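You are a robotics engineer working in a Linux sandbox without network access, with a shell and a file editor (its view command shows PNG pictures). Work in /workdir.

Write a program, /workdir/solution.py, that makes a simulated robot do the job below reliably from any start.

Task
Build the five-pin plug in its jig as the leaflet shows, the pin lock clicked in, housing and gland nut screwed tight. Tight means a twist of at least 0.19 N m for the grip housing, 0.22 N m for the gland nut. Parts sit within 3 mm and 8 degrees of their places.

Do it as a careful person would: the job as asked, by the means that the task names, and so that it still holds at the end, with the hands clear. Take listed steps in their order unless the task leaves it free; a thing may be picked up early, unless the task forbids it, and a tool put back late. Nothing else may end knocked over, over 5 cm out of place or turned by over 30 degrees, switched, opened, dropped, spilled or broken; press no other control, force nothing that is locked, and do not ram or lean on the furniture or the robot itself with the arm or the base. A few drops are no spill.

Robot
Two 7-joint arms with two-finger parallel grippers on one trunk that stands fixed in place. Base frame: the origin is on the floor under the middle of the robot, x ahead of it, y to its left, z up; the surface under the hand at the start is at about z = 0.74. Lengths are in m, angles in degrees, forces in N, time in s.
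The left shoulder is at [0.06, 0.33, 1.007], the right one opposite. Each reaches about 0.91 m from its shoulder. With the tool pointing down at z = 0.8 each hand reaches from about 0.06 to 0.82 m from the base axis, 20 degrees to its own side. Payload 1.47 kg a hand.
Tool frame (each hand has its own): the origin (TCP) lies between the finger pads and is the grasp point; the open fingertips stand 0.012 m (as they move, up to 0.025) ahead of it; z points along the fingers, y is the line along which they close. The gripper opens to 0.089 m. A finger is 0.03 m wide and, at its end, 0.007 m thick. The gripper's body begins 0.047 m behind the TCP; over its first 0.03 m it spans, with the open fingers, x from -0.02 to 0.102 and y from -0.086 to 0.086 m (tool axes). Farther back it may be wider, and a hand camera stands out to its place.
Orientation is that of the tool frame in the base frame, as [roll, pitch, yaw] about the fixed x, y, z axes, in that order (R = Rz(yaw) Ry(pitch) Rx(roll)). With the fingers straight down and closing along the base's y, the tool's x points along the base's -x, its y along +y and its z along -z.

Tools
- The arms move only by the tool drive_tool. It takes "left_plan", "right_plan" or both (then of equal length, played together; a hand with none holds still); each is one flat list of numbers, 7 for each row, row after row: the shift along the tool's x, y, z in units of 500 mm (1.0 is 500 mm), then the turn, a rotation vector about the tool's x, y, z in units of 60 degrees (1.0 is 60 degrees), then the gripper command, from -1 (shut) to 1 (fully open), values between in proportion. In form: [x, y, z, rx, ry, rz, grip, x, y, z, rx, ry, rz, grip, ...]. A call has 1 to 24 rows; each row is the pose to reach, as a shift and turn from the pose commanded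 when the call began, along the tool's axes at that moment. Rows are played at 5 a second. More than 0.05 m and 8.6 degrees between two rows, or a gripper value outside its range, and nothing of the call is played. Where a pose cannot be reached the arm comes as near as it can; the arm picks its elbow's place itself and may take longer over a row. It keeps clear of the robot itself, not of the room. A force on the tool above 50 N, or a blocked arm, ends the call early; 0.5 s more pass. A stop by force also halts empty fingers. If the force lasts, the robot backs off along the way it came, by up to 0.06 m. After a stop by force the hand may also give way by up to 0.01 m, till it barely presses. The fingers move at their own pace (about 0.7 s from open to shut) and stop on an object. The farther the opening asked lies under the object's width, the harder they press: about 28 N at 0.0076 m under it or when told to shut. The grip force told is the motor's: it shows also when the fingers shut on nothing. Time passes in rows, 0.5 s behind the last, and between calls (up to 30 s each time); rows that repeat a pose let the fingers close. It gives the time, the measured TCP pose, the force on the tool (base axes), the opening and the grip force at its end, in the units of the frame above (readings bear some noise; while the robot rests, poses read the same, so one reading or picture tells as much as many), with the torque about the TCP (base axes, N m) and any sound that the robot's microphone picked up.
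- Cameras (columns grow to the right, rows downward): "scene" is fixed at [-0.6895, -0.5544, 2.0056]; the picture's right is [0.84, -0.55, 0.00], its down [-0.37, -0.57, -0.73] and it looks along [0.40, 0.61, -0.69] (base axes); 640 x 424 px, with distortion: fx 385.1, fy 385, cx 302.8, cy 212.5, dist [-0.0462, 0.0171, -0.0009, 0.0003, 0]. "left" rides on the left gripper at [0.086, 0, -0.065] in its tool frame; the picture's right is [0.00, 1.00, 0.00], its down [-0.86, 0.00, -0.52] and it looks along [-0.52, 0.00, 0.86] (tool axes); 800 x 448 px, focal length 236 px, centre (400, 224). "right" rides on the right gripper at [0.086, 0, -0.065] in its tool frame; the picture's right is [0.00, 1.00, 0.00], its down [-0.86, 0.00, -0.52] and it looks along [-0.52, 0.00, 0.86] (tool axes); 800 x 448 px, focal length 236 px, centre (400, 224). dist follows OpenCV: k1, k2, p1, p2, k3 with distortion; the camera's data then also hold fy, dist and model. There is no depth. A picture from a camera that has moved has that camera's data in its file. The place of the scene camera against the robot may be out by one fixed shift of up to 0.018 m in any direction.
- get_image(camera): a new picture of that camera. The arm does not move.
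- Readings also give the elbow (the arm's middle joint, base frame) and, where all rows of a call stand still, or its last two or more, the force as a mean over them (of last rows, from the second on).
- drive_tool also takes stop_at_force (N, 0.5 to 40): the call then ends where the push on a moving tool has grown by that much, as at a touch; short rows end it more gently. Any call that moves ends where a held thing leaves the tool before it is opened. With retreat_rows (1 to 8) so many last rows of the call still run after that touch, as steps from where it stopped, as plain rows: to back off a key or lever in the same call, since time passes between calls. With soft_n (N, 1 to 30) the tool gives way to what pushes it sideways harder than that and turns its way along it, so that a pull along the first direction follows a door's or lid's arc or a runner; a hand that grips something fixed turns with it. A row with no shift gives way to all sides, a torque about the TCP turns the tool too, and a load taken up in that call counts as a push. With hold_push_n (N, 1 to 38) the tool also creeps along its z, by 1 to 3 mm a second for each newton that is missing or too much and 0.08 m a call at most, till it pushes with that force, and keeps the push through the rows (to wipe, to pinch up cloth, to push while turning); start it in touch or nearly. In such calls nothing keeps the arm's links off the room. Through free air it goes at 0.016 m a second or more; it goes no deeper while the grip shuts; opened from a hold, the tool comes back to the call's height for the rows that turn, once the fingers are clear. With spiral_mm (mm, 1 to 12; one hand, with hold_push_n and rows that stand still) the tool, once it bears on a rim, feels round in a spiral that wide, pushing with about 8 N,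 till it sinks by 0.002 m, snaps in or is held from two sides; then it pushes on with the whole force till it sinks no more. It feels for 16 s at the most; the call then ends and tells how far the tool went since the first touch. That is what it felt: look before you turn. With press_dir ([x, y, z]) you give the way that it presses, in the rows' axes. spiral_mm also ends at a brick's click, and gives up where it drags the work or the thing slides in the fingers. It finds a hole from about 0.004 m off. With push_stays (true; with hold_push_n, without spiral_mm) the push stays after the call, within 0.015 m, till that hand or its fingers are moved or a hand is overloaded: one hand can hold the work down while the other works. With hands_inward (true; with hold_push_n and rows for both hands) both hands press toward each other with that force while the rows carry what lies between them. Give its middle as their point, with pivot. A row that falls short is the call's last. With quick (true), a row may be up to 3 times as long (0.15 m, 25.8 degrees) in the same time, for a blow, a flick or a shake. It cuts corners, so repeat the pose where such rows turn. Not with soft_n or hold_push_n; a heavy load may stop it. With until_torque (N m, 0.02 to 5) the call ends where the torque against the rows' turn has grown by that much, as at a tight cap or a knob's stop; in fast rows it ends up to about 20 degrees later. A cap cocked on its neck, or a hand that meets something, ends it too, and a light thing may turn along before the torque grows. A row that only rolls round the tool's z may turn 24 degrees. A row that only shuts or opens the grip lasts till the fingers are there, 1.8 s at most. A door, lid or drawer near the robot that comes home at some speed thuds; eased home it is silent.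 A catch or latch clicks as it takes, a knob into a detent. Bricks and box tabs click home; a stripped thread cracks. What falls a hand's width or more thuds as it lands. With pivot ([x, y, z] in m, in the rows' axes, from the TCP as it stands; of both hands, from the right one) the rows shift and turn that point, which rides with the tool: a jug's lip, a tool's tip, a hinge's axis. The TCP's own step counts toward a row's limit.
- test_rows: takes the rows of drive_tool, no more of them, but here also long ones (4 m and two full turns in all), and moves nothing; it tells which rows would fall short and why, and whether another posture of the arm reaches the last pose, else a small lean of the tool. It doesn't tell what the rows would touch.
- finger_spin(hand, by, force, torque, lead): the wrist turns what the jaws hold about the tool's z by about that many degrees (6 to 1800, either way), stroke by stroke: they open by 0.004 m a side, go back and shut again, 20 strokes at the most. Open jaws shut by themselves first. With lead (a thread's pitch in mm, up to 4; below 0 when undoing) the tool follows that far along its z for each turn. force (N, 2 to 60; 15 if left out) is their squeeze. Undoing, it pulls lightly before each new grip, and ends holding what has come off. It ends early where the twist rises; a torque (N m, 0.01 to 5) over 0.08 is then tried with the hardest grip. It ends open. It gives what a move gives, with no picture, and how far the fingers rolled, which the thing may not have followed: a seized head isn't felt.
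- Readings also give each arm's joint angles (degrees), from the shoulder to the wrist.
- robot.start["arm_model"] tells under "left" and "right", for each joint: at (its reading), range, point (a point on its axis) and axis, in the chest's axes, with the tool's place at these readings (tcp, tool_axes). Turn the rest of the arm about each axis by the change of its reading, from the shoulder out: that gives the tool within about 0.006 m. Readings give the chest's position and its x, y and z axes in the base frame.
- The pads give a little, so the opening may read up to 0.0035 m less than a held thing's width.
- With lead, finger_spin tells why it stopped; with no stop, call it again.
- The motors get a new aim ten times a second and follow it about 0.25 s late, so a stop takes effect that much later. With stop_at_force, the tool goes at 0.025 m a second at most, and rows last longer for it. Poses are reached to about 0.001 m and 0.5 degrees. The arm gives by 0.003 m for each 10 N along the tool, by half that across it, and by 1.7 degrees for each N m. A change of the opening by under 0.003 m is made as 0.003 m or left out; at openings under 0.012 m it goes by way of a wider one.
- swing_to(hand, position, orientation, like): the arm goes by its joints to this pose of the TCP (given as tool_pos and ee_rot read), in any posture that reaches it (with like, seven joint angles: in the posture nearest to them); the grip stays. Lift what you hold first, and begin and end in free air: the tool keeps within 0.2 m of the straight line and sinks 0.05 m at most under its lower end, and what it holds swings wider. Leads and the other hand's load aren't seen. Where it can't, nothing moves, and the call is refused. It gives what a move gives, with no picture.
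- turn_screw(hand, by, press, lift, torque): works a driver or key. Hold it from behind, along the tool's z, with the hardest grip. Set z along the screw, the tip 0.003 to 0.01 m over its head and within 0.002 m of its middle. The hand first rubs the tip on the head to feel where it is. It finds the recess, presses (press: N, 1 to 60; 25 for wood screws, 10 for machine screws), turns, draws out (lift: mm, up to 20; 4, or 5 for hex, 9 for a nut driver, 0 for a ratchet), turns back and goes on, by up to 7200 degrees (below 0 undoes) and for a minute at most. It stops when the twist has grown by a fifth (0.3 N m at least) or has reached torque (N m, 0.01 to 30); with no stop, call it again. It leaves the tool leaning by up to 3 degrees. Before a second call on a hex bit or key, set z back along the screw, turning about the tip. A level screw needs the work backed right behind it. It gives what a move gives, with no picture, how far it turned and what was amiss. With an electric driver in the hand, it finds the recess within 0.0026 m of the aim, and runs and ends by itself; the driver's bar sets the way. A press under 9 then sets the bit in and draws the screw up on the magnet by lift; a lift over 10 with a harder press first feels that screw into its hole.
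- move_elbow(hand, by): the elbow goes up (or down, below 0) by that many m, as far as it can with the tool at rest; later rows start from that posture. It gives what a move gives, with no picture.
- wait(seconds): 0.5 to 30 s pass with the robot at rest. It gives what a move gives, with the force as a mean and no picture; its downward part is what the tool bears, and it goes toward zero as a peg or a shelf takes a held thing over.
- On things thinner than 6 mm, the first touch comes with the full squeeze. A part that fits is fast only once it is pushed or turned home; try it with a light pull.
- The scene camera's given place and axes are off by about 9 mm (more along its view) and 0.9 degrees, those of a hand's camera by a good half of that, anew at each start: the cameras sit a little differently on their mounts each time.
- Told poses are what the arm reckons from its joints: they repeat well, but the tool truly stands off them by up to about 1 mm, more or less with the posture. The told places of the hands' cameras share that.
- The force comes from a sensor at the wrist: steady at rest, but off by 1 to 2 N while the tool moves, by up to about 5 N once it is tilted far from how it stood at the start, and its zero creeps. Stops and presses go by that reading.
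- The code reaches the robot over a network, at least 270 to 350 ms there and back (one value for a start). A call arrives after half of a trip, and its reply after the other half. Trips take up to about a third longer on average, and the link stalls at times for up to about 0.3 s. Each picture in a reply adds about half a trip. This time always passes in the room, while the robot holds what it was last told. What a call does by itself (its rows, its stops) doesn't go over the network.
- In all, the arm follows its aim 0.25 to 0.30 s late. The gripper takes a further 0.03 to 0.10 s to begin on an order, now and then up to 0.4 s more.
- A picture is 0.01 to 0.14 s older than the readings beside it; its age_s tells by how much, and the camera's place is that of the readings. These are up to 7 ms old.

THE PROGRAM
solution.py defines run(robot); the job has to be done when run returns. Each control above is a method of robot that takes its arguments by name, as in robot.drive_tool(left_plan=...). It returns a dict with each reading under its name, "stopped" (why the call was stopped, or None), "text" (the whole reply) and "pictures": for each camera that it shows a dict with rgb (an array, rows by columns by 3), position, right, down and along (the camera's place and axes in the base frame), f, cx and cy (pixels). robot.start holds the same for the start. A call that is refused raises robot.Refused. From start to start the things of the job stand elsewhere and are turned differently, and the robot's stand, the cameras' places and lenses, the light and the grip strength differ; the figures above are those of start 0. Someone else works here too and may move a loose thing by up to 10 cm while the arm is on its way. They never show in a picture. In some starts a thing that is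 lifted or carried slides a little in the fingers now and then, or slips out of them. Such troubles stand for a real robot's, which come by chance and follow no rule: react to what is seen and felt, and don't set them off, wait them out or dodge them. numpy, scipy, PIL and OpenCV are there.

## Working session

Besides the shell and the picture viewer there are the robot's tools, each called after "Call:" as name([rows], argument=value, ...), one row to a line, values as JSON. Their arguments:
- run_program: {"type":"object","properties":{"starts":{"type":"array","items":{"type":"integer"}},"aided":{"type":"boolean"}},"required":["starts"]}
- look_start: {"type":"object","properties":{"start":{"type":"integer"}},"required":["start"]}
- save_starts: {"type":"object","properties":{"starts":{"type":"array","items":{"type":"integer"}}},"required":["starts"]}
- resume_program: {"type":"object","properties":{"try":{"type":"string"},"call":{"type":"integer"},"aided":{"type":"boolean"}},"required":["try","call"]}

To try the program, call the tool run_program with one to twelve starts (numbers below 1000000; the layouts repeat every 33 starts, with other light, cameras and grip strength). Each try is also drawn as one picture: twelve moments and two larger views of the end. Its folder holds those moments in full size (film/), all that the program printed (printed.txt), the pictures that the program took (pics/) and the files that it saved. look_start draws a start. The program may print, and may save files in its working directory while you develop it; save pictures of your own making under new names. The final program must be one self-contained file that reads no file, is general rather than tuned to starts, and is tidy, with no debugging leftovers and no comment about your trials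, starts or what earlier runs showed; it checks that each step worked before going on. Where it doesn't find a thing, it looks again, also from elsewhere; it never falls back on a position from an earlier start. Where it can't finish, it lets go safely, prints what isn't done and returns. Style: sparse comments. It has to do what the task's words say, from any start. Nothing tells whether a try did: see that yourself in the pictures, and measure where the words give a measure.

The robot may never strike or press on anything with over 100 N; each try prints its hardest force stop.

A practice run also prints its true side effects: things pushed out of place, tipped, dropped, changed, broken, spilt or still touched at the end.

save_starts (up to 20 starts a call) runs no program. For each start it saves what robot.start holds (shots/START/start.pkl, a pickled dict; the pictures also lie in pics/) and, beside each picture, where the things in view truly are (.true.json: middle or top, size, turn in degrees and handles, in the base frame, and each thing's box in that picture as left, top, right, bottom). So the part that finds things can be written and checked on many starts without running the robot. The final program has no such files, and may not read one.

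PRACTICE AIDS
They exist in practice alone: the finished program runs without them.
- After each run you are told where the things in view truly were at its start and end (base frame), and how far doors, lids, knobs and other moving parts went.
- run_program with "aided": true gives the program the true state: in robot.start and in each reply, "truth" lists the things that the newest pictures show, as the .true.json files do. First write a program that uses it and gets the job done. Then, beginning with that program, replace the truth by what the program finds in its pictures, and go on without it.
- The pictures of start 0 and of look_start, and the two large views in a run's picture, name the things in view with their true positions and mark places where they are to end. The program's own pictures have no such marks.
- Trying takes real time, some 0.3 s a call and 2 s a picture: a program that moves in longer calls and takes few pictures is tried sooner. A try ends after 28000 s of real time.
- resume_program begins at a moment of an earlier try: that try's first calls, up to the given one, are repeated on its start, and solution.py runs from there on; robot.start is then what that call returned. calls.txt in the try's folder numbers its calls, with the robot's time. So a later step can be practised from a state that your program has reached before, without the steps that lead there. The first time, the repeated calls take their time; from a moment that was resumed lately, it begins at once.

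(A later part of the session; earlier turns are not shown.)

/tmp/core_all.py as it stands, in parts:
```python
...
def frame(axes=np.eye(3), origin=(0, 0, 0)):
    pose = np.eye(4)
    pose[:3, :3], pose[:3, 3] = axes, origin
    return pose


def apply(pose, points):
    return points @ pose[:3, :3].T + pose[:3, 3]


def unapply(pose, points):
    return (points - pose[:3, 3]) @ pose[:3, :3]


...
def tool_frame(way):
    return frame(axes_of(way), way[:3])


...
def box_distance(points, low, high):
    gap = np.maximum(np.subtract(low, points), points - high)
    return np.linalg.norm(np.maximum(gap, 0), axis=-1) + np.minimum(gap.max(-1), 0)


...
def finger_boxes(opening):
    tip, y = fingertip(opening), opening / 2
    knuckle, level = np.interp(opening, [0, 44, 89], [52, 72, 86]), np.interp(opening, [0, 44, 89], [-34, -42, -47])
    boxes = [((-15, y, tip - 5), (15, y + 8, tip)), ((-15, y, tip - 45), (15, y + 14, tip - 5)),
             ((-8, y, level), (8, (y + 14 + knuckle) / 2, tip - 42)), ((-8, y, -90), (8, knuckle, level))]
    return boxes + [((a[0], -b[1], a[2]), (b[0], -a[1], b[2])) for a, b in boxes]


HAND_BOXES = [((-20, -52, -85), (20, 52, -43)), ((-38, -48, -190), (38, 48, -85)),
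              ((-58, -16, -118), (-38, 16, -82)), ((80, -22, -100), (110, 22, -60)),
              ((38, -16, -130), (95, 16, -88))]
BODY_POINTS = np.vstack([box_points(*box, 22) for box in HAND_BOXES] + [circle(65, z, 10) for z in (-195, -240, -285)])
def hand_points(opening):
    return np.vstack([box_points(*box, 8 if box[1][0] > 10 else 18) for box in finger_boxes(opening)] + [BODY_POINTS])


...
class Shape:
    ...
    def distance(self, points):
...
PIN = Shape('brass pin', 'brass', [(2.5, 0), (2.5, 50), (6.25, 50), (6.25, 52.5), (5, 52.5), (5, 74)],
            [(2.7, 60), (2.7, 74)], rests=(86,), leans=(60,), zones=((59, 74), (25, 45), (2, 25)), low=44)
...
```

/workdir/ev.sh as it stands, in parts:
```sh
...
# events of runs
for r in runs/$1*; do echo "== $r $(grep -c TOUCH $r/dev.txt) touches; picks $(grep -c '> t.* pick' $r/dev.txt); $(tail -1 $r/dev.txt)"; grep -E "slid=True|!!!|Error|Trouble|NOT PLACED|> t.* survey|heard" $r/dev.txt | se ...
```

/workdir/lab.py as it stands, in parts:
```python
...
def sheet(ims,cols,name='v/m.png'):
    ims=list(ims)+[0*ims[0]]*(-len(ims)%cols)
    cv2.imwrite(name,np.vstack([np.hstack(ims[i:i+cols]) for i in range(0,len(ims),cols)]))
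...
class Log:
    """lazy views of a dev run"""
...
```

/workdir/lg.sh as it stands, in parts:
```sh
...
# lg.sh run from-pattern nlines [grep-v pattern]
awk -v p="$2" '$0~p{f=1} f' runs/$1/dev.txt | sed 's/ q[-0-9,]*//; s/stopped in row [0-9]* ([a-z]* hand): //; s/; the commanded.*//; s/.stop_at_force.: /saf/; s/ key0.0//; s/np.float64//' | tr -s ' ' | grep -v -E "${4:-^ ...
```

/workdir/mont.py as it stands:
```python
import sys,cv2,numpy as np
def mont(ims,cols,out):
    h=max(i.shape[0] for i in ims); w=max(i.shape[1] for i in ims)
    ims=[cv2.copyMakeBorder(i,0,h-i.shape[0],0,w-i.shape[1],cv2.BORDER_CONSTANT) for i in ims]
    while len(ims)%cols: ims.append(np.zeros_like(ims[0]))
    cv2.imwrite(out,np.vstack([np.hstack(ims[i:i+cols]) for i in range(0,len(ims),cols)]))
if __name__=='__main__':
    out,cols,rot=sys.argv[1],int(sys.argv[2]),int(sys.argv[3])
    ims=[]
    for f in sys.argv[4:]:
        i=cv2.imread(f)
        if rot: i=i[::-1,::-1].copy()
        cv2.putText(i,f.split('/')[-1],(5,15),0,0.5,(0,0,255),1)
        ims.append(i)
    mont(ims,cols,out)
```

```bash
cd /workdir && sed -n 225,275p runs/048_start118/dev.txt | sed 's/ q[-0-9,]*//; s/stopped in row [0-9]* ([a-z]* hand): //' | tr -s ' ' | cut -c1-200; grep -n " 129\.\| 128\.\|12[0-9]\.[0-9]" runs/048_start118/calls.txt | cut -c1-120 | head
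```

```text
 . t199.8 l drive n10 [ 649.6 99.6 847.2 -199.8 -0.3 0. ] F[0.0, -0.1, 0.4] Mz-0.01 w69.9 g0.1 
 . t203.3 l drive n10 [ 652.7 91. 846.6 -130.1 -0. 0. ] F[0.3, 0.0, 0.3] Mz-0.02 w69.9 g0.1 
 fit front shell v3 #37 share 0.70 at [623. 92.7 771. ] moved [ 0.4 -0.5 1.4] tilt 90.0 x97.1 err[ 0.7 1.1 -2. ] key90.6 truetilt 90
 fit front shell v3 #37 share 0.30 at [689.2 101. 768.6] moved [-0.9 -0.6 1. ] tilt 86.5 x164.0 err[-0.5 1. -2.3] key-90.2 truetilt 90
 fit front shell v3 #37 share 0.70 at [623. 92.6 771. ] moved [ 0.6 -0.6 0.4] tilt 90.0 x-82.5 err[ 0.7 1.1 -2. ] key90.6 truetilt 90
 fit front shell v3 #37 share 0.31 at [687.2 102.6 767.1] moved [-2.3 -0.6 -0.3] tilt 84.7 x153.8 err[-2.2 1. -2.8] key-87.6 truetilt 90
 fit front shell v3 #37 share 0.69 at [623. 92.6 771. ] moved [ 1.1 -0. 0.6] tilt 90.0 x38.5 err[ 0.7 1.1 -2. ] key90.6 truetilt 90
 fit front shell v3 #37 share 0.34 at [688.8 101.4 769.7] moved [-0.4 -0.3 0.4] tilt 88.1 x-173.9 err[-0.9 0.8 -2.2] key-89.2 truetilt 90
 fit front shell v3 #37 share 0.69 at [623. 92.6 771. ] moved [-0.2 1. -0.5] tilt 89.9 x95.0 err[ 0.7 1.1 -2. ] key90.6 truetilt 90
 fit front shell v3 #37 share 0.33 at [689.1 101.2 768.3] moved [-1.5 0.9 -1.1] tilt 86.4 x132.5 err[-0.6 1. -2.6] key-89.9 truetilt 90
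 fit front shell v3 #37 share 0.69 at [623. 92.5 771. ] moved [ 0.6 0.6 -0.7] tilt 90.0 x95.1 err[ 0.7 1.1 -2. ] key90.6 truetilt 90
 fit front shell v3 #37 share 0.35 at [688.9 101.1 769.7] moved [-1. 0.4 -0.9] tilt 88.2 x115.2 err[-0.8 0.9 -2.2] key-89.8 truetilt 90
 fit front shell v3 #37 share 0.69 at [623. 92.6 771. ] moved [ 0.3 0.3 -0.7] tilt 90.0 x-81.4 err[ 0.7 1.1 -2. ] key90.6 truetilt 90
 fit front shell v3 #37 share 0.32 at [689.1 101.2 768.4] moved [-1. 0.1 -1.2] tilt 86.4 x136.2 err[-0.6 1. -2.5] key-89.9 truetilt 90
 fit front shell v3 #37 share 0.70 at [623. 92.6 771. ] moved [-0. 0.5 -0.3] tilt 90.0 x-81.9 err[ 0.7 1.1 -1.9] key90.6 truetilt 90
 fit front shell v3 #37 share 0.29 at [689.3 100.9 768.9] moved [-1.2 0.4 -0.4] tilt 86.6 x140.0 err[-0.5 0.9 -2.1] key-90.3 truetilt 90
 fit front shell v3 #37 share 0.69 at [623. 92.6 771. ] moved [0.2 0.5 0.3] tilt 90.0 x-74.6 err[ 0.7 1.1 -2. ] key90.6 truetilt 90
 fit front shell v3 #37 share 0.31 at [689.1 101.1 768.2] moved [-1.2 0.5 -0.5] tilt 86.5 x148.4 err[-0.6 1.1 -2.8] key-90.2 truetilt 90
 fit front shell v3 #37 share 0.70 at [623. 92.6 770.9] moved [0.1 0.1 0.4] tilt 89.9 x89.2 err[ 0.7 1.1 -2. ] key90.6 truetilt 90
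 fit front shell v3 #37 share 0.28 at [688.1 101.6 767.4] moved [-2.1 -0.1 -0.3] tilt 84.9 x173.9 err[-1.5 0.9 -2.7] key-88.9 truetilt 90
 fit front shell v3 #37 share 0.69 at [623. 92.6 771. ] moved [ 0.2 -0.2 1. ] tilt 90.0 x-81.9 err[ 0.7 1. -2. ] key90.6 truetilt 90
 fit front shell v3 #37 share 0.29 at [689.2 101. 768.6] moved [-1. -0.2 0.6] tilt 86.5 x-164.9 err[-0.5 1. -2.4] key-90.2 truetilt 90
 fit front shell v3 #37 share 0.69 at [623. 92.6 771. ] moved [ 0.2 -0. 0.8] tilt 89.9 x68.2 err[ 0.7 1.1 -2. ] key90.6 truetilt 90
 fit front shell v3 #37 share 0.35 at [689. 101.2 767.9] moved [-1.2 -0.1 -0.2] tilt 86.4 x177.7 err[-0.7 1.1 -3. ] key-90.0 truetilt 90
 fit front shell v3 #37 share 0.69 at [623. 92.6 771. ] moved [ 0.2 -0. 0.6] tilt 90.0 x-81.8 err[ 0.7 1.1 -2. ] key90.6 truetilt 90
 fit front shell v3 #37 share 0.34 at [689.1 101.2 768.4] moved [-1. -0.1 0.1] tilt 86.4 x160.4 err[-0.6 1. -2.5] key-89.9 truetilt 90
 grasp front shell: ('left', array([ 666.8, 99.8, 780.8, -172.4, 20. , 8. ]), np.float64(39.7), array([480., 100., 740.]), 0) 1.1s
 > t203.3 pick front shell [623. 93. 771.] tilt 90
 . t209.1 l drive n2 [ 652.4 91.1 847. -130.1 -0. 0. ] F[0.0, 0.0, 0.5] Mz0.0 w77.0 g0.1 
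 . t211.0 l drive n5 [ 662. 89.6 871.9 -100.1 0.2 0. ] F[-0.1, -0.1, -0.1] Mz-0.01 w77.0 g0.0 
 fit front shell v1 #38 share 0.75 at [623.3 92.4 770.5] moved [ 0.3 0. -0.2] tilt 89.3 x-71.9 err[ 1. 1.1 -2.1] key90.9 truetilt 90
 fit front shell v1 #38 share 0.74 at [623.4 92.5 770.7] moved [ 0.1 1.3 -0.4] tilt 89.3 x7.6 err[ 1. 1.2 -1.9] key90.9 truetilt 90
 fit front shell v1 #38 share 0.37 at [654.2 105. 808. ] moved [-0.6 0.3 0. ] tilt 179.8 x-179.5 err[-1.8 8.9 1. ] key-12.1 truetilt 90
 fit front shell v1 #38 share 0.27 at [652. 99. 740.3] moved [-1.2 0. 0.3] tilt 0.2 x1.7 err[-4.1 2.9 1.3] key-64.5 truetilt 90
 fit front shell v1 #38 share 0.28 at [652.1 99.3 740.8] moved [0.1 0.2 0.5] tilt 0.3 x3.8 err[-4.1 3.2 1.8] key-56.2 truetilt 90
 grasp front shell: ('left', array([ 667.1, 99.9, 780.7, -172.1, 20. , 8. ]), np.float64(40.1), array([480., 100., 740.]), 0) 0.7s
 . t213.6 l drive n2 [ 662.1 89.8 871.9 -100.2 0.2 0. ] F[-0.3, 0.0, 0.3] Mz0.0 w77.0 g0.0 
 . t216.8 l drive n11 [ 666.3 106.2 825.5 -172.3 19.7 8.1] F[-0.3, -1.2, 0.7] Mz-0.07 w77.0 g0.1 
 fit front shell v2 #39 share 0.65 at [623.1 92.7 771.1] moved [-0.2 0.1 0.5] tilt 89.6 x-75.8 err[ 0.8 1.2 -1.6] key90.6 truetilt 90
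 fit front shell v1 #39 share 0.62 at [623.1 92.7 771.1] moved [-0. -0. 0.] tilt 89.6 x-75.8 err[ 0.8 1.2 -1.6] key90.6 truetilt 90
 . t218.5 l drive n1 [ 666.1 106.1 826.8 -172.2 19.7 8. ] F[-0.4, -1.0, 1.0] Mz-0.06 w77.0 g0.0 
 . t219.6 l drive n1 [ 666.1 106.1 826.7 -172.2 19.7 8. ] F[-0.2, -1.1, 0.8] Mz-0.07 w77.0 g0.0 
 . t220.8 l drive n1 [ 666. 105.9 825.5 -172.2 19.7 8. ] F[-0.2, -1.1, 0.6] Mz-0.06 w77.0 g0.1 
 . t223.6 l drive n9 {'stop_at_force': 6} [ 668.3 100.5 791.3 -172.2 19.5 7.8] F[-0.2, -0.9, 2.4] Mz-0.06 w77.0 g0.1 TOUCH; the commanded pose now lies on the row's line, as far along as the tool g
!!! While putting in the front shell: the fingers met something above the front shell
 > t223.6 recover 
 . t225.7 l drive n6 [ 666.3 112.2 878.3 -172.3 19.3 7.9] F[-0.2, -0.9, 0.3] Mz-0.06 w77.0 g0.0 
 > t225.7 put_in =========== front shell
 > t225.7 on_plug front shell
 . t230.1 l drive n17 [ 359.6 581.1 1048.9 -139.8 -0.3 0. ] F[-0.1, -0.1, 0.2] Mz0.0 w77.0 g0.0 
 . t231.6 r drive n2 [ 360.2 -578.2 1052.6 -220.1 -0.3 0. ] F[0.3, -0.1, 0.2] Mz-0.01 w69.9 g0.1 
63:63 121.9 s drive_tool
64:64 123.6 s drive_tool
65:65 125.1 s drive_tool
66:66 126.3 s drive_tool
67:67 127.6 s drive_tool
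68:68 129.1 s drive_tool
```

```bash
cd /workdir && cat src/c_vision.py
```

```text
# ---------------------------------------------------------------- seeing

class View:
    """A hand camera's picture, with its colours scaled to the teal of the bench."""

    def __init__(self, arm, picture, tool, opening):
        self.arm, self.tool, self.opening = arm, tool, opening
        self.focal, self.centre = picture['f'], np.array([picture['cx'], picture['cy']]) - 0.5
        image = cv2.GaussianBlur(np.asarray(picture['rgb'], np.float32), (0, 0), 0.6) + 1
        r, g, b = image.transpose(2, 0, 1)
        teal = (g > 1.4 * r) & (b > 1.25 * r) & (b > 0.75 * g) & (b < 1.35 * g) & (g > 50)
        if teal.sum() > 5000:
            arm.gain = np.float32([60, 135, 130]) / np.median(image[teal], axis=0)
        self.image = image * arm.gain
        r, g, b = self.image.transpose(2, 0, 1)
        self.teal = (r < 0.6 * g) & (b > 0.78 * g)
        self.green = np.clip(1.2 - (np.maximum(r, 1.3 * b) + 5) / g, 0, 0.3) / 0.3
        red = (r > 1.3 * g) & (b > 0.62 * g)
        brass = (b < 0.72 * g) & ~red
        plain = ~(self.teal | red | brass)
        black = ((g < 42) & ~red) | (self.green > 0.9)
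        self.masks = {'red': [red], 'brass': [brass], 'white': [plain & (g > 100), plain & (g > 145)],
                      'dark': [black | (plain & (g < 95) & (r < 1.1 * g)), black | (plain & (g < 68) & (r < 1.1 * g))]}
        self.renew()

    def renew(self):
        self.camera, self.solids = self.tool @ self.arm.mount, {}
        hand = np.zeros(self.teal.shape, np.uint8)
        for low, high in finger_boxes(self.opening) + HAND_BOXES[:1]:
            corners = self.project(apply(self.tool, box_points(np.add(low, -1), np.add(high, 1), 500)))
            cv2.fillConvexPoly(hand, cv2.convexHull(corners.astype(np.int32)), 1)
        self.free = hand == 0

    def project(self, points):
        q = unapply(self.camera, points)
        return q[..., :2] / np.maximum(q[..., 2:], 5) * self.focal + self.centre

    def on_level(self, pixel, z):
        ray = self.camera[:3, :3] @ np.r_[(pixel - self.centre) / self.focal, 1]
        return self.camera[:3, 3] + ray * (z - self.camera[2, 3]) / min(ray[2], -0.05)

    def sample(self, mask, points):
        """What a mask says where these points appear; nothing outside the picture."""
        u, v = np.moveaxis(np.round(self.project(points)).astype(int), -1, 0)
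        inside = (u >= 3) & (u < mask.shape[1] - 3) & (v >= 3) & (v < mask.shape[0] - 3)
        return mask[v * inside, u * inside] * inside

    def patches(self, colour):
        """The masks of a colour, tidied and with their holes filled, each with its outlines."""
        if colour not in self.solids:
            self.solids[colour] = []
            for mask in self.masks[colour]:
                mask = (mask & self.free).astype(np.uint8)
                if colour != 'brass':
                    mask = cv2.morphologyEx(mask, cv2.MORPH_OPEN, np.ones((3, 3)))
                mask = cv2.morphologyEx(mask, cv2.MORPH_CLOSE, np.ones((3, 3)))
                outlines = cv2.findContours(mask, cv2.RETR_EXTERNAL, cv2.CHAIN_APPROX_NONE)[0]
                cv2.drawContours(mask, outlines, -1, 1, -1)
                self.solids[colour].append((mask > 0, outlines))
        return self.solids[colour]

    def silhouette(self, shape, pose):
        rings = self.project(apply(pose, shape.rings))
        low, high = rings.min((0, 1)), rings.max((0, 1))
        if max(high - low) > 400 or min(high) < 0 or (low > self.free.shape[::-1]).any():
            return None, None
        corner = low.astype(int) - 20
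        patch = np.zeros((high.astype(int) + 20 - corner)[::-1], np.uint8)
        rings = np.round((rings - corner) * 8).astype(np.int32)
        for i in range(len(rings) - 1):
            cv2.fillConvexPoly(patch, cv2.convexHull(rings[i:i + 2].reshape(-1, 2)), 1, shift=3)
        return patch, corner

    def hide(self, shape, pose):
        patch, corner = self.silhouette(shape, pose)
        if patch is not None:
            self.free &= ~window(cv2.dilate(patch, np.ones((7, 7))) > 0, -corner, self.free.shape)

    def overlap(self, shape, pose):
        """How well the outline meets a patch of the part's colour (0 to 1), or None if it is out of sight."""
        patch, corner = self.silhouette(shape, pose)
        if patch is None:
            return None
        body = (patch > 0) & window(self.free, corner, patch.shape)
        if body.sum() < 0.75 * patch.sum():
            return None
        near = cv2.distanceTransform(1 - patch, cv2.DIST_L2, 3) < 2 + 0.2 * np.sqrt(patch.sum())
        masks = [window(mask, corner, patch.shape) for mask, _ in self.patches(shape.colour)]
        return max((body & mask).sum() / (body | (mask & near)).sum() for mask in masks)

    def coloured(self, shape, pose, floor):
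        """The share of a part's near side, above floor, that shows its colour; if dark like a hole, also of its top."""
        points = apply(pose, 0.9 * shape.skin + 0.1 * shape.middle)
        sides = [unit(shape.skin[:, :2]) @ unit(unapply(pose, self.camera[:3, 3])[:2]) > 0.5]
        if shape.colour == 'dark':
            sides.append(points[:, 2] > points[:, 2].max() - 3)
        shown = self.sample(self.free, points) & (points[:, 2] > floor)
        matches = self.sample(self.masks[shape.colour][0], points) & shown
        return min(matches[side].sum() / max(shown[side].sum(), 1) for side in sides)

    def banded(self, pose):
        """How green an upright pin is where the earth pin has its band."""
        facing = heading(bearing(self.camera[:3, 3] - pose[:3, 3]))
        band = apply(pose, np.outer(np.linspace(63, 72, 8), UP)) + 5.5 * facing
        return self.sample(np.clip(self.image[..., 1] / self.image[..., 0] - 1.3, 0, 0.7), band).mean()

    def guesses(self, shape, near=None):
        """A resting pose for every patch that could be this part."""
        found = []
        for outline in itertools.chain(*(outlines for _, outlines in self.patches(shape.colour))):
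            moments = cv2.moments(outline)
            area = moments['m00']
            for tilt in shape.rests if area > 25 else ():
                level = apply(shape.resting([0, 0], tilt), shape.middle)[2]
                spot = self.on_level(np.array([moments['m10'], moments['m01']]) / area, level)
                if not on_bench(spot) or (near is not None and np.hypot(*(spot - near)[:2]) > 130):
                    continue
                patch, _ = self.silhouette(shape, shape.resting(spot, tilt))
                if patch is None or not 0.35 < area / patch.sum() < 2.2:
                    continue

                def match(toward):
                    pose = shape.resting(spot, tilt, toward)
                    patch, corner = self.silhouette(shape, pose)
                    if patch is not None:
                        pose[:3, 3] += spot - self.on_level(np.argwhere(patch).mean(0)[::-1] + corner, level)
                    return self.overlap(shape, pose) or 0, toward, pose

                best = max(map(match, range(0, 360, 20) if tilt % 180 else [0]), key=first)
                if tilt % 180 and best[0] > 0.3:
                    best = max(map(match, best[1] + np.arange(-12, 13, 4)), key=first)
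                if best[0] > 0.45:
                    found.append(best[2])
        return found

    def measure(self, shape, pose, reach, floor):
        """Points of the part, each with the nearest strong edge in the picture: its pixel, normal and strength."""
        points, along = shape.edges(unapply(pose, self.camera[:3, 3]), keyed=tilt_of(pose) < 20)
        keep = self.sample(self.free, apply(pose, points)) & (apply(pose, points)[:, 2] > floor)
        points, along = points[keep], along[keep]
        if len(points) == 0:
            return points, points[:, :2], points[:, :2], points[:, 0]
        pixels = self.project(apply(pose, points))
        tangent = unit(self.project(apply(pose, points + 0.1 * along)) - pixels)
        normal = tangent[:, ::-1] * [-1, 1]
        steps = np.arange(-reach - 1, reach + 1.01, 0.5)
        lines = pixels[:, None] + steps[:, None] * normal[:, None]
        profile = sum(cv2.remap(self.image, (lines + k * tangent[:, None]).astype(np.float32), None, cv2.INTER_CUBIC)
                      for k in (-1, 0, 1)) / 3
        slope = np.linalg.norm(profile[:, 2:] - profile[:, :-2], axis=2)
        before, here, after, steps = slope[:, :-2], slope[:, 1:-1], slope[:, 2:], steps[2:-2]
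        score = here * ((here >= after) & (here > before)) * np.exp(-0.5 * (steps / reach) ** 2)
        best = np.arange(len(points)), score.argmax(1)
        offset = steps[best[1]] + 0.25 * (before - after)[best] / np.minimum((before - 2 * here + after)[best], -1e-3)
        strength = here[best] * (score[best] > 0)
        return points, pixels + np.clip(offset, -reach, reach)[:, None] * normal, normal, strength


def first(row):
    return row[0]


def second(row):
    return row[1]


def window(mask, corner, size):
    out = np.zeros(size, bool)
    (u, v), (u0, v0) = corner, np.maximum(corner, 0)
    part = mask[v0:max(v + size[0], 0), u0:max(u + size[1], 0)]
    out[v0 - v:v0 - v + part.shape[0], u0 - u:u0 - u + part.shape[1]] = part
    return out


def on_bench(point):
    return 220 < point[0] < 1000 and abs(point[1]) < 750


def locate(views, shape, near=None):
    """Resting poses of a part with their scores over all views, the best first."""
    ranked = []
    for pose in itertools.chain(*(view.guesses(shape, near) for view in views)):
        scores = sorted((s for s in (view.overlap(shape, pose) for view in views) if s is not None), reverse=True)
        ranked.append((0.5 * np.mean(scores) + 0.5 * np.mean(scores[:3]) - 0.1 / len(scores), pose))
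    return sorted(ranked, key=first, reverse=True)


ON_TABLE = (10, 10, 0.7, 0.5, 0.5, 10)
AFLOAT = (10, 10, 10, 1, 1, 10)
FIXED = (0.01,) * 6


def fit(views, shape, pose, spread=ON_TABLE, reaches=(4, 3, 2, 1.5), axes=np.eye(3), floor=0, pivot=None):
    """Moves a pose till its edges meet those in the pictures; gives it with the share of edges met.

    spread is how far it may be off along and about the axes; edges below floor are left out.
    """
    start, pivot = pose, apply(pose, shape.middle) if pivot is None else pivot
    prior, change = np.diag(1 / np.array(spread, float) ** 2), np.zeros(6)
    for reach in reaches:
        edges = [view.measure(shape, pose, reach, floor) for view in views]
        for step in range(4):
            matrix, pull, met = prior.copy(), prior @ change, []
            for view, (points, pixels, normal, strength) in zip(views, edges):
                world = apply(pose, points)
                q = unapply(view.camera, world)
                error = ((view.project(world) - pixels) * normal).sum(1)
                slope = np.c_[normal, -(normal * q[:, :2]).sum(1) / q[:, 2]] * view.focal / q[:, 2:]
                lever = slope @ view.camera[:3, :3].T
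                rows = np.hstack([lever @ axes, np.radians(np.cross(world - pivot, lever)) @ axes])
                scale = max(0.35, reach / (3 + step))
                weight = np.clip(strength / 8 - 0.4, 0, 1) / (1 + (error / scale) ** 2) * 300 / max(len(points), 60)
                matrix += rows.T @ (rows * weight[:, None])
                pull += rows.T @ (error * weight)
                met.append((strength > 4) & (abs(error) < 0.8))
            change -= np.linalg.solve(matrix, pull)
            spin = turn(*axes @ change[3:])
            pose = frame(spin, pivot - spin @ pivot + axes @ change[:3]) @ start
    met = np.concatenate(met)
    return pose, met.mean() if len(met) > 15 else 0.0


def tumbled(views, shape, low, high, floor=0):
    """The pose in any attitude, within a box, in which a part best fills a patch of its colour in all views."""
    random = np.random.default_rng(0)

    def pose_of(x):
        axes = turn(z=bearing(x[3:])) @ turn(y=angle_between(unit(x[3:]), UP))
        return frame(axes, x[:3] - axes @ shape.middle)

    def overlap(pose):
        return np.mean([view.overlap(shape, pose) or 0 for view in views])

    def scored(x):
        return overlap(pose_of(x)), x

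    places = random.uniform(low, high, (100000, 3))
    masks = [np.uint8(view.patches(shape.colour)[0][0]) for view in views]
    depths = [view.sample(cv2.distanceTransform(mask, cv2.DIST_L2, 3), places) for view, mask in zip(views, masks)]
    places = places[np.argsort(-np.min(depths, axis=0))[:800]]
    swarm = sorted(map(scored, np.c_[places, unit(places - random.permutation(places) + 0.1)]), key=first)[-24:]
    for scale in np.geomspace(1, 0.1, 100):
        steps = scale * random.normal(size=(24, 6)) * [5, 5, 5, 0.25, 0.25, 0.25]
        swarm = [max(row, scored(row[1] + step), key=first) for row, step in zip(swarm, steps)]
    starts = [pose_of(x * [1, 1, 1, way, way, way]) for _, x in sorted(swarm, key=first)[-12:] for way in (1, -1)]
    fits = [fit(views, shape, start, (4, 4, 4, 8, 8, 8), (6, 4, 3, 2, 1.5), floor=floor) for start in starts]
    return max(fits, key=lambda row: row[1] + 2 * overlap(row[0]) + 0.12 * row[0][2, 2])[0]


def solve_mount(told, sights, jig):
    """The camera's mount and the jig's pose that agree best with the sights: views, each with the jig as seen."""
    pairs = [(view.tool, np.linalg.inv(view.camera) @ seen) for view, seen in sights]

    def poses(x):
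        return told @ frame(turn(*x[3:6]), x[:3]), frame(turn(z=x[9]) @ jig[:3, :3], jig[:3, 3] + x[6:9])

    def errors(x):
        mount, place = poses(x)
        rows = [x[:6] / [4, 4, 8, 0.6, 0.6, 0.6], [(place[2, 3] - TABLE) / 0.7]]
        for tool, seen in pairs:
            pose, doubt = tool @ mount @ seen, 0.5 * max(1, np.linalg.norm(seen[:3, 3]) / 200) ** 2
            rows.append((apply(pose, 25 * UP) - apply(place, 25 * UP)) / doubt)
            rows.append(rotation_of(pose[:3, :3] @ place[:3, :3].T) / [1, 1, 0.4] / doubt)
        return np.concatenate(rows)

    return poses(least_squares(errors, np.zeros(10), loss='soft_l1', f_scale=2).x)


def onto_brass(views, poses, span):
    """The level shift that lays upright pins best on the brass in the pictures, and how much of them it covers."""
    ticks = np.arange(-span, span + 0.1, 0.5)
    shifts = np.stack(np.meshgrid(ticks, ticks, [0]), -1).reshape(-1, 1, 3)
    points = np.vstack([apply(pose, np.outer(np.linspace(42, 74, 9), UP)) for pose in poses])
    cover = np.mean([view.sample(cv2.GaussianBlur(np.float32(view.masks['brass'][0] | (view.green > 0.5)), (0, 0), 2.5),
                                 points + shifts).mean(1) for view in views], axis=0)
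    return shifts[cover.argmax(), 0], cover.max()


def key_turned(views, pose, height):
    """The pose turned about its axis so that x points at the green ring, and how green that is."""
    angles = np.arange(0, 360, 2.0)
    rings = apply(pose, 15 * heading(angles)[:, None] + circle(7.2, height, 20))
    share = sum(view.sample(view.green, rings).mean(1) for view in views) / len(views)
    return pose @ frame(turn(z=bearing((share ** 4) @ heading(angles)))), share.max()


class BenchMap:
    """Where the bare teal top shows, seen from above."""
    CELL = 4.0

    def __init__(self, views):
        x, y = np.meshgrid(np.arange(220, 1060, self.CELL), np.arange(-760, 760, self.CELL), indexing='ij')
        self.grid = np.stack([x, y, np.full_like(x, TABLE)], -1)
        seen = sum(view.sample(view.free, self.grid).astype(float) for view in views)
        bare = sum(view.sample(view.free & view.teal, self.grid).astype(float) for view in views)
        self.bare = np.minimum(2 * bare / np.maximum(seen, 1), 1).astype(np.float32)

    def footprint(self, depth, width, open_back=False):
        """The pose of the best covered rectangle with bare top around it, and how well it stands out."""
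        half = int(max(depth, width) / 2 / self.CELL) + 10
        offsets = np.stack(np.mgrid[-half:half + 1, -half:half + 1], -1) * self.CELL
        found = []
        for angle in np.arange(-30, 31, 1.5):
            x, y = np.moveaxis(offsets @ turn(z=angle)[:2, :2], -1, 0)
            out = np.maximum(abs(x) - depth / 2, abs(y) - width / 2)
            inside, rim = (out <= 0) & (out > -24), (out > 0) & (out < 14)
            if open_back:
                rim &= x < depth / 2
            score = cv2.filter2D(self.bare, -1, (rim / rim.sum() - inside / inside.sum()).astype(np.float32))
            best = np.unravel_index(score.argmax(), score.shape)
            found.append((score[best], frame(turn(z=angle), self.grid[best])))
        return max(found, key=first)[::-1]
```

```bash
cd /workdir && grep -n "MOUNT\|brass [0-9]" runs/048_start118/dev.txt | head -5; cat > t1.py <<'E'
from lab import *
L=Log('048_start118')
v=L[39]
for t in L[2].truth+L[39].truth: print({k:t[k] for k in t if k in('name','centre','top','size','yaw','tilt')})
ims=[cv2.resize(L[i].rgb[::-1,::-1,::-1],None,fx=1.2,fy=1.2) for i in (38,39)]
sheet(ims,1)
E
PYTHONPATH=. python3 t1.py | sort -u
```

```text
41:  > MOUNT 6 [ 3.84  3.98 -2.8 ] [0.26 0.55 0.33] [629.94   0.06 739.7 ] 0.5
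52:  > MOUNT 10 [ 3.81  4.53 -2.75] [0.42 0.5  0.68] [629.9    0.04 739.62] 0.17
89:  > MOUNT 6 [-1.8  -1.56 -4.33] [ 0.24 -0.01  0.08] [629.95  -0.04 739.8 ] -0.29
100:  > MOUNT 10 [-2.19 -1.16 -4.29] [ 0.34  0.13 -0.12] [629.98  -0.04 739.79] -0.05
115:    brass 2 5 [ 0. -2.] 0.99Traceback (most recent call last):
  File "/workdir/t1.py", line 1, in <module>
    from lab import *
  File "/workdir/lab.py", line 5, in <module>
    exec(compile(src,'/tmp/core_all.py','exec'))
    ~~~~^^^^^^^^^^^^^^^^^^^^^^^^^^^^^^^^^^^^^^^^
  File "/tmp/core_all.py", line 12, in <module>
    import cv2
ModuleNotFoundError: No module named 'cv2'
```

View /workdir/v/m.png

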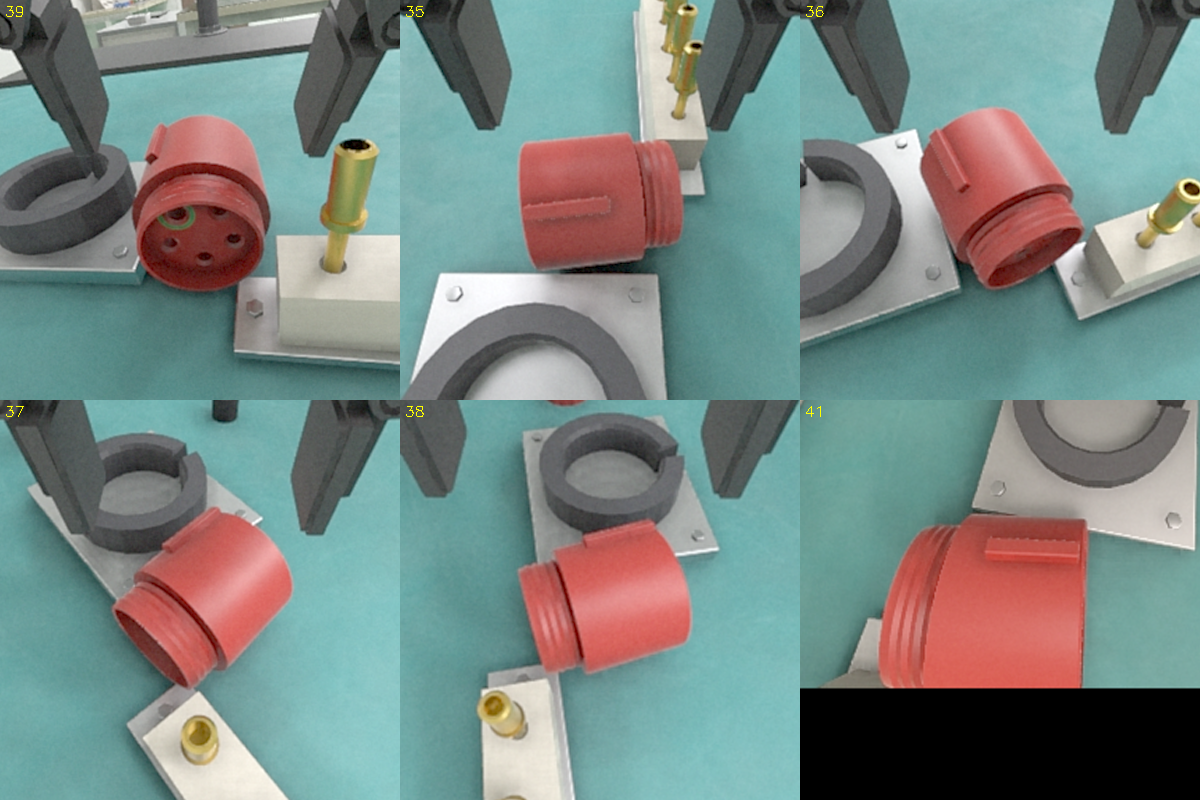

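```bash
cd /workdir && echo $PYTHONPATH; cat > t1.py <<'E'
from lab import *
L=Log('048_start118')
v=L[39]
T={}
for i in range(0,40):
    for t in L.E[i]['truth'] or []: T[t['name'],tuple(np.round(t.get('centre',[0]),2))]=t
for t in T.values(): print({k:t[k] for k in t if k in('name','centre','top','size','yaw','tilt')})
way=np.array([668.3,100.5,791.3,-172.2,19.5,7.8])
P=apply(tool_frame(way),hand_points(77))
for t in T.values():
    if t['name']=='brass pin' or 'earth' in t['name']:
        c=np.array(t['centre'])*1e3; pose=frame(origin=c-PIN.middle)
        d=PIN.distance(unapply(pose,P)); print(t['name'],c,d.min(),hand_points(77)[d.argmin()])
E
python3 t1.py
```

```text
{'name': 'front shell', 'centre': [0.6, 0.139, 0.774], 'size': [0.063, 0.067, 0.068], 'yaw': -104.0, 'tilt': 0}
{'name': 'brass pin', 'centre': [0.7, 0.27, 0.783], 'size': [0.013, 0.013, 0.074], 'yaw': -90.0, 'tilt': 0}
{'name': 'brass pin', 'centre': [0.7, 0.24, 0.783], 'size': [0.013, 0.013, 0.074], 'yaw': -90.0, 'tilt': 0}
{'name': 'green-banded earth pin', 'centre': [0.7, 0.21, 0.785], 'size': [0.015, 0.015, 0.079], 'yaw': -90.0, 'tilt': 0}
{'name': 'brass pin', 'centre': [0.7, 0.18, 0.783], 'size': [0.013, 0.013, 0.074], 'yaw': -90.0, 'tilt': 0}
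{'name': 'brass pin', 'centre': [0.7, 0.15, 0.783], 'size': [0.013, 0.013, 0.074], 'yaw': -90.0, 'tilt': 0}
{'name': 'cord seal', 'centre': [0.502, -0.055, 0.75], 'size': [0.024, 0.024, 0.021], 'yaw': 177.0, 'tilt': 0}
{'name': 'clamp ring', 'centre': [0.409, -0.321, 0.747], 'size': [0.031, 0.031, 0.014], 'yaw': 45.0, 'tilt': 0}
{'name': 'pin lock', 'centre': [0.485, -0.253, 0.76], 'size': [0.048, 0.048, 0.039], 'yaw': -16.0, 'tilt': 0}
{'name': 'grip housing', 'centre': [0.666, -0.25, 0.766], 'size': [0.061, 0.061, 0.105], 'yaw': 166.0, 'tilt': 99}
{'name': 'gland nut', 'centre': [0.643, -0.126, 0.756], 'size': [0.042, 0.042, 0.032], 'yaw': 18.0, 'tilt': 0}
{'name': 'scrap tray', 'centre': [0.64, -0.68, 0.755], 'size': [0.15, 0.12, 0.03], 'yaw': -90.0, 'tilt': 0}
{'name': 'leaflet', 'centre': [0.906, -0.062, 0.873], 'size': [0.42, 0.193, 0.265], 'yaw': -88.0, 'tilt': 0}
{'name': 'front shell', 'centre': [0.656, 0.096, 0.773], 'size': [0.063, 0.067, 0.068], 'yaw': -83.0, 'tilt': 90}
brass pin [700. 270. 783.] 75.67144420789064 [  8.   -82.27 -60.44]
brass pin [700. 240. 783.] 47.48590142385005 [  8.   -82.27 -60.44]
green-banded earth pin [700. 210. 785.] 22.48325928024843 [  8.   -82.27 -60.44]
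brass pin [700. 180. 783.] 14.660762861290223 [  8.   -67.68 -45.67]
brass pin [700. 150. 783.] 5.49557002170463 [ 20.  -31.2 -43. ]
```

```bash
cd /workdir && cat > t1.py <<'E'
from lab import *
for way in (np.array([668.3,100.5,791.3,-172.2,19.5,7.8]),np.array([667.1,99.9,780.7,-172.1,20,8])):
  print(way)
  for c in ([700,150,746],[700,180,746]):
    P=unapply(tool_frame(way),apply(frame(origin=c),PIN.skin))
    for b in HAND_BOXES+finger_boxes(77):
        d=box_distance(P,*map(np.array,b))
        if d.min()<15: print(c,b,round(d.min(),1),P[d.argmin()])
print(len(BODY_POINTS),len(hand_points(50)))
E
python3 t1.py
```

```text
[ 668.3  100.5  791.3 -172.2   19.5    7.8]
[700, 150, 746] ((-20, -52, -85), (20, 52, -43)) -0.3 [ 19.74 -39.99 -43.53]
[700, 150, 746] ((-15, -52.5, -29.363636363636363), (15, -38.5, 10.636363636363637)) 9.7 [ 24.71 -42.03 -29.53]
[700, 150, 746] ((-8, np.float64(-67.38333333333333), np.float64(-45.666666666666664)), (8, -38.5, -26.363636363636363)) 11.7 [ 19.74 -39.99 -43.53]
[700, 150, 746] ((-8, np.float64(-82.26666666666667), -90), (8, -38.5, np.float64(-45.666666666666664))) 11.9 [ 19.74 -39.99 -43.53]
[700, 180, 746] ((-20, -52, -85), (20, 52, -43)) 14.5 [ 24.5  -65.75 -48.96]
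[700, 180, 746] ((-8, np.float64(-67.38333333333333), np.float64(-45.666666666666664)), (8, -38.5, -26.363636363636363)) 14.7 [ 22.24 -69.44 -48.7 ]
[700, 180, 746] ((-8, np.float64(-82.26666666666667), -90), (8, -38.5, np.float64(-45.666666666666664))) 14.2 [ 22.24 -69.44 -48.7 ]
[ 667.1   99.9  780.7 -172.1   20.     8. ]
[700, 150, 746] ((-20, -52, -85), (20, 52, -43)) -3.0 [ 16.98 -38.77 -54.21]
[700, 150, 746] ((-15, -52.5, -29.363636363636363), (15, -38.5, 10.636363636363637)) 9.2 [ 23.09 -41.65 -33.76]
[700, 150, 746] ((-8, np.float64(-67.38333333333333), np.float64(-45.666666666666664)), (8, -38.5, -26.363636363636363)) 11.4 [ 19.01 -39.6  -48.63]
[700, 150, 746] ((-8, np.float64(-82.26666666666667), -90), (8, -38.5, np.float64(-45.666666666666664))) 9.0 [ 16.98 -38.77 -54.21]
[700, 180, 746] ((-20, -52, -85), (20, 52, -43)) 12.3 [ 23.69 -63.72 -60.38]
[700, 180, 746] ((-8, np.float64(-82.26666666666667), -90), (8, -38.5, np.float64(-45.666666666666664))) 11.4 [ 19.44 -68.19 -59.51]
298 638
```

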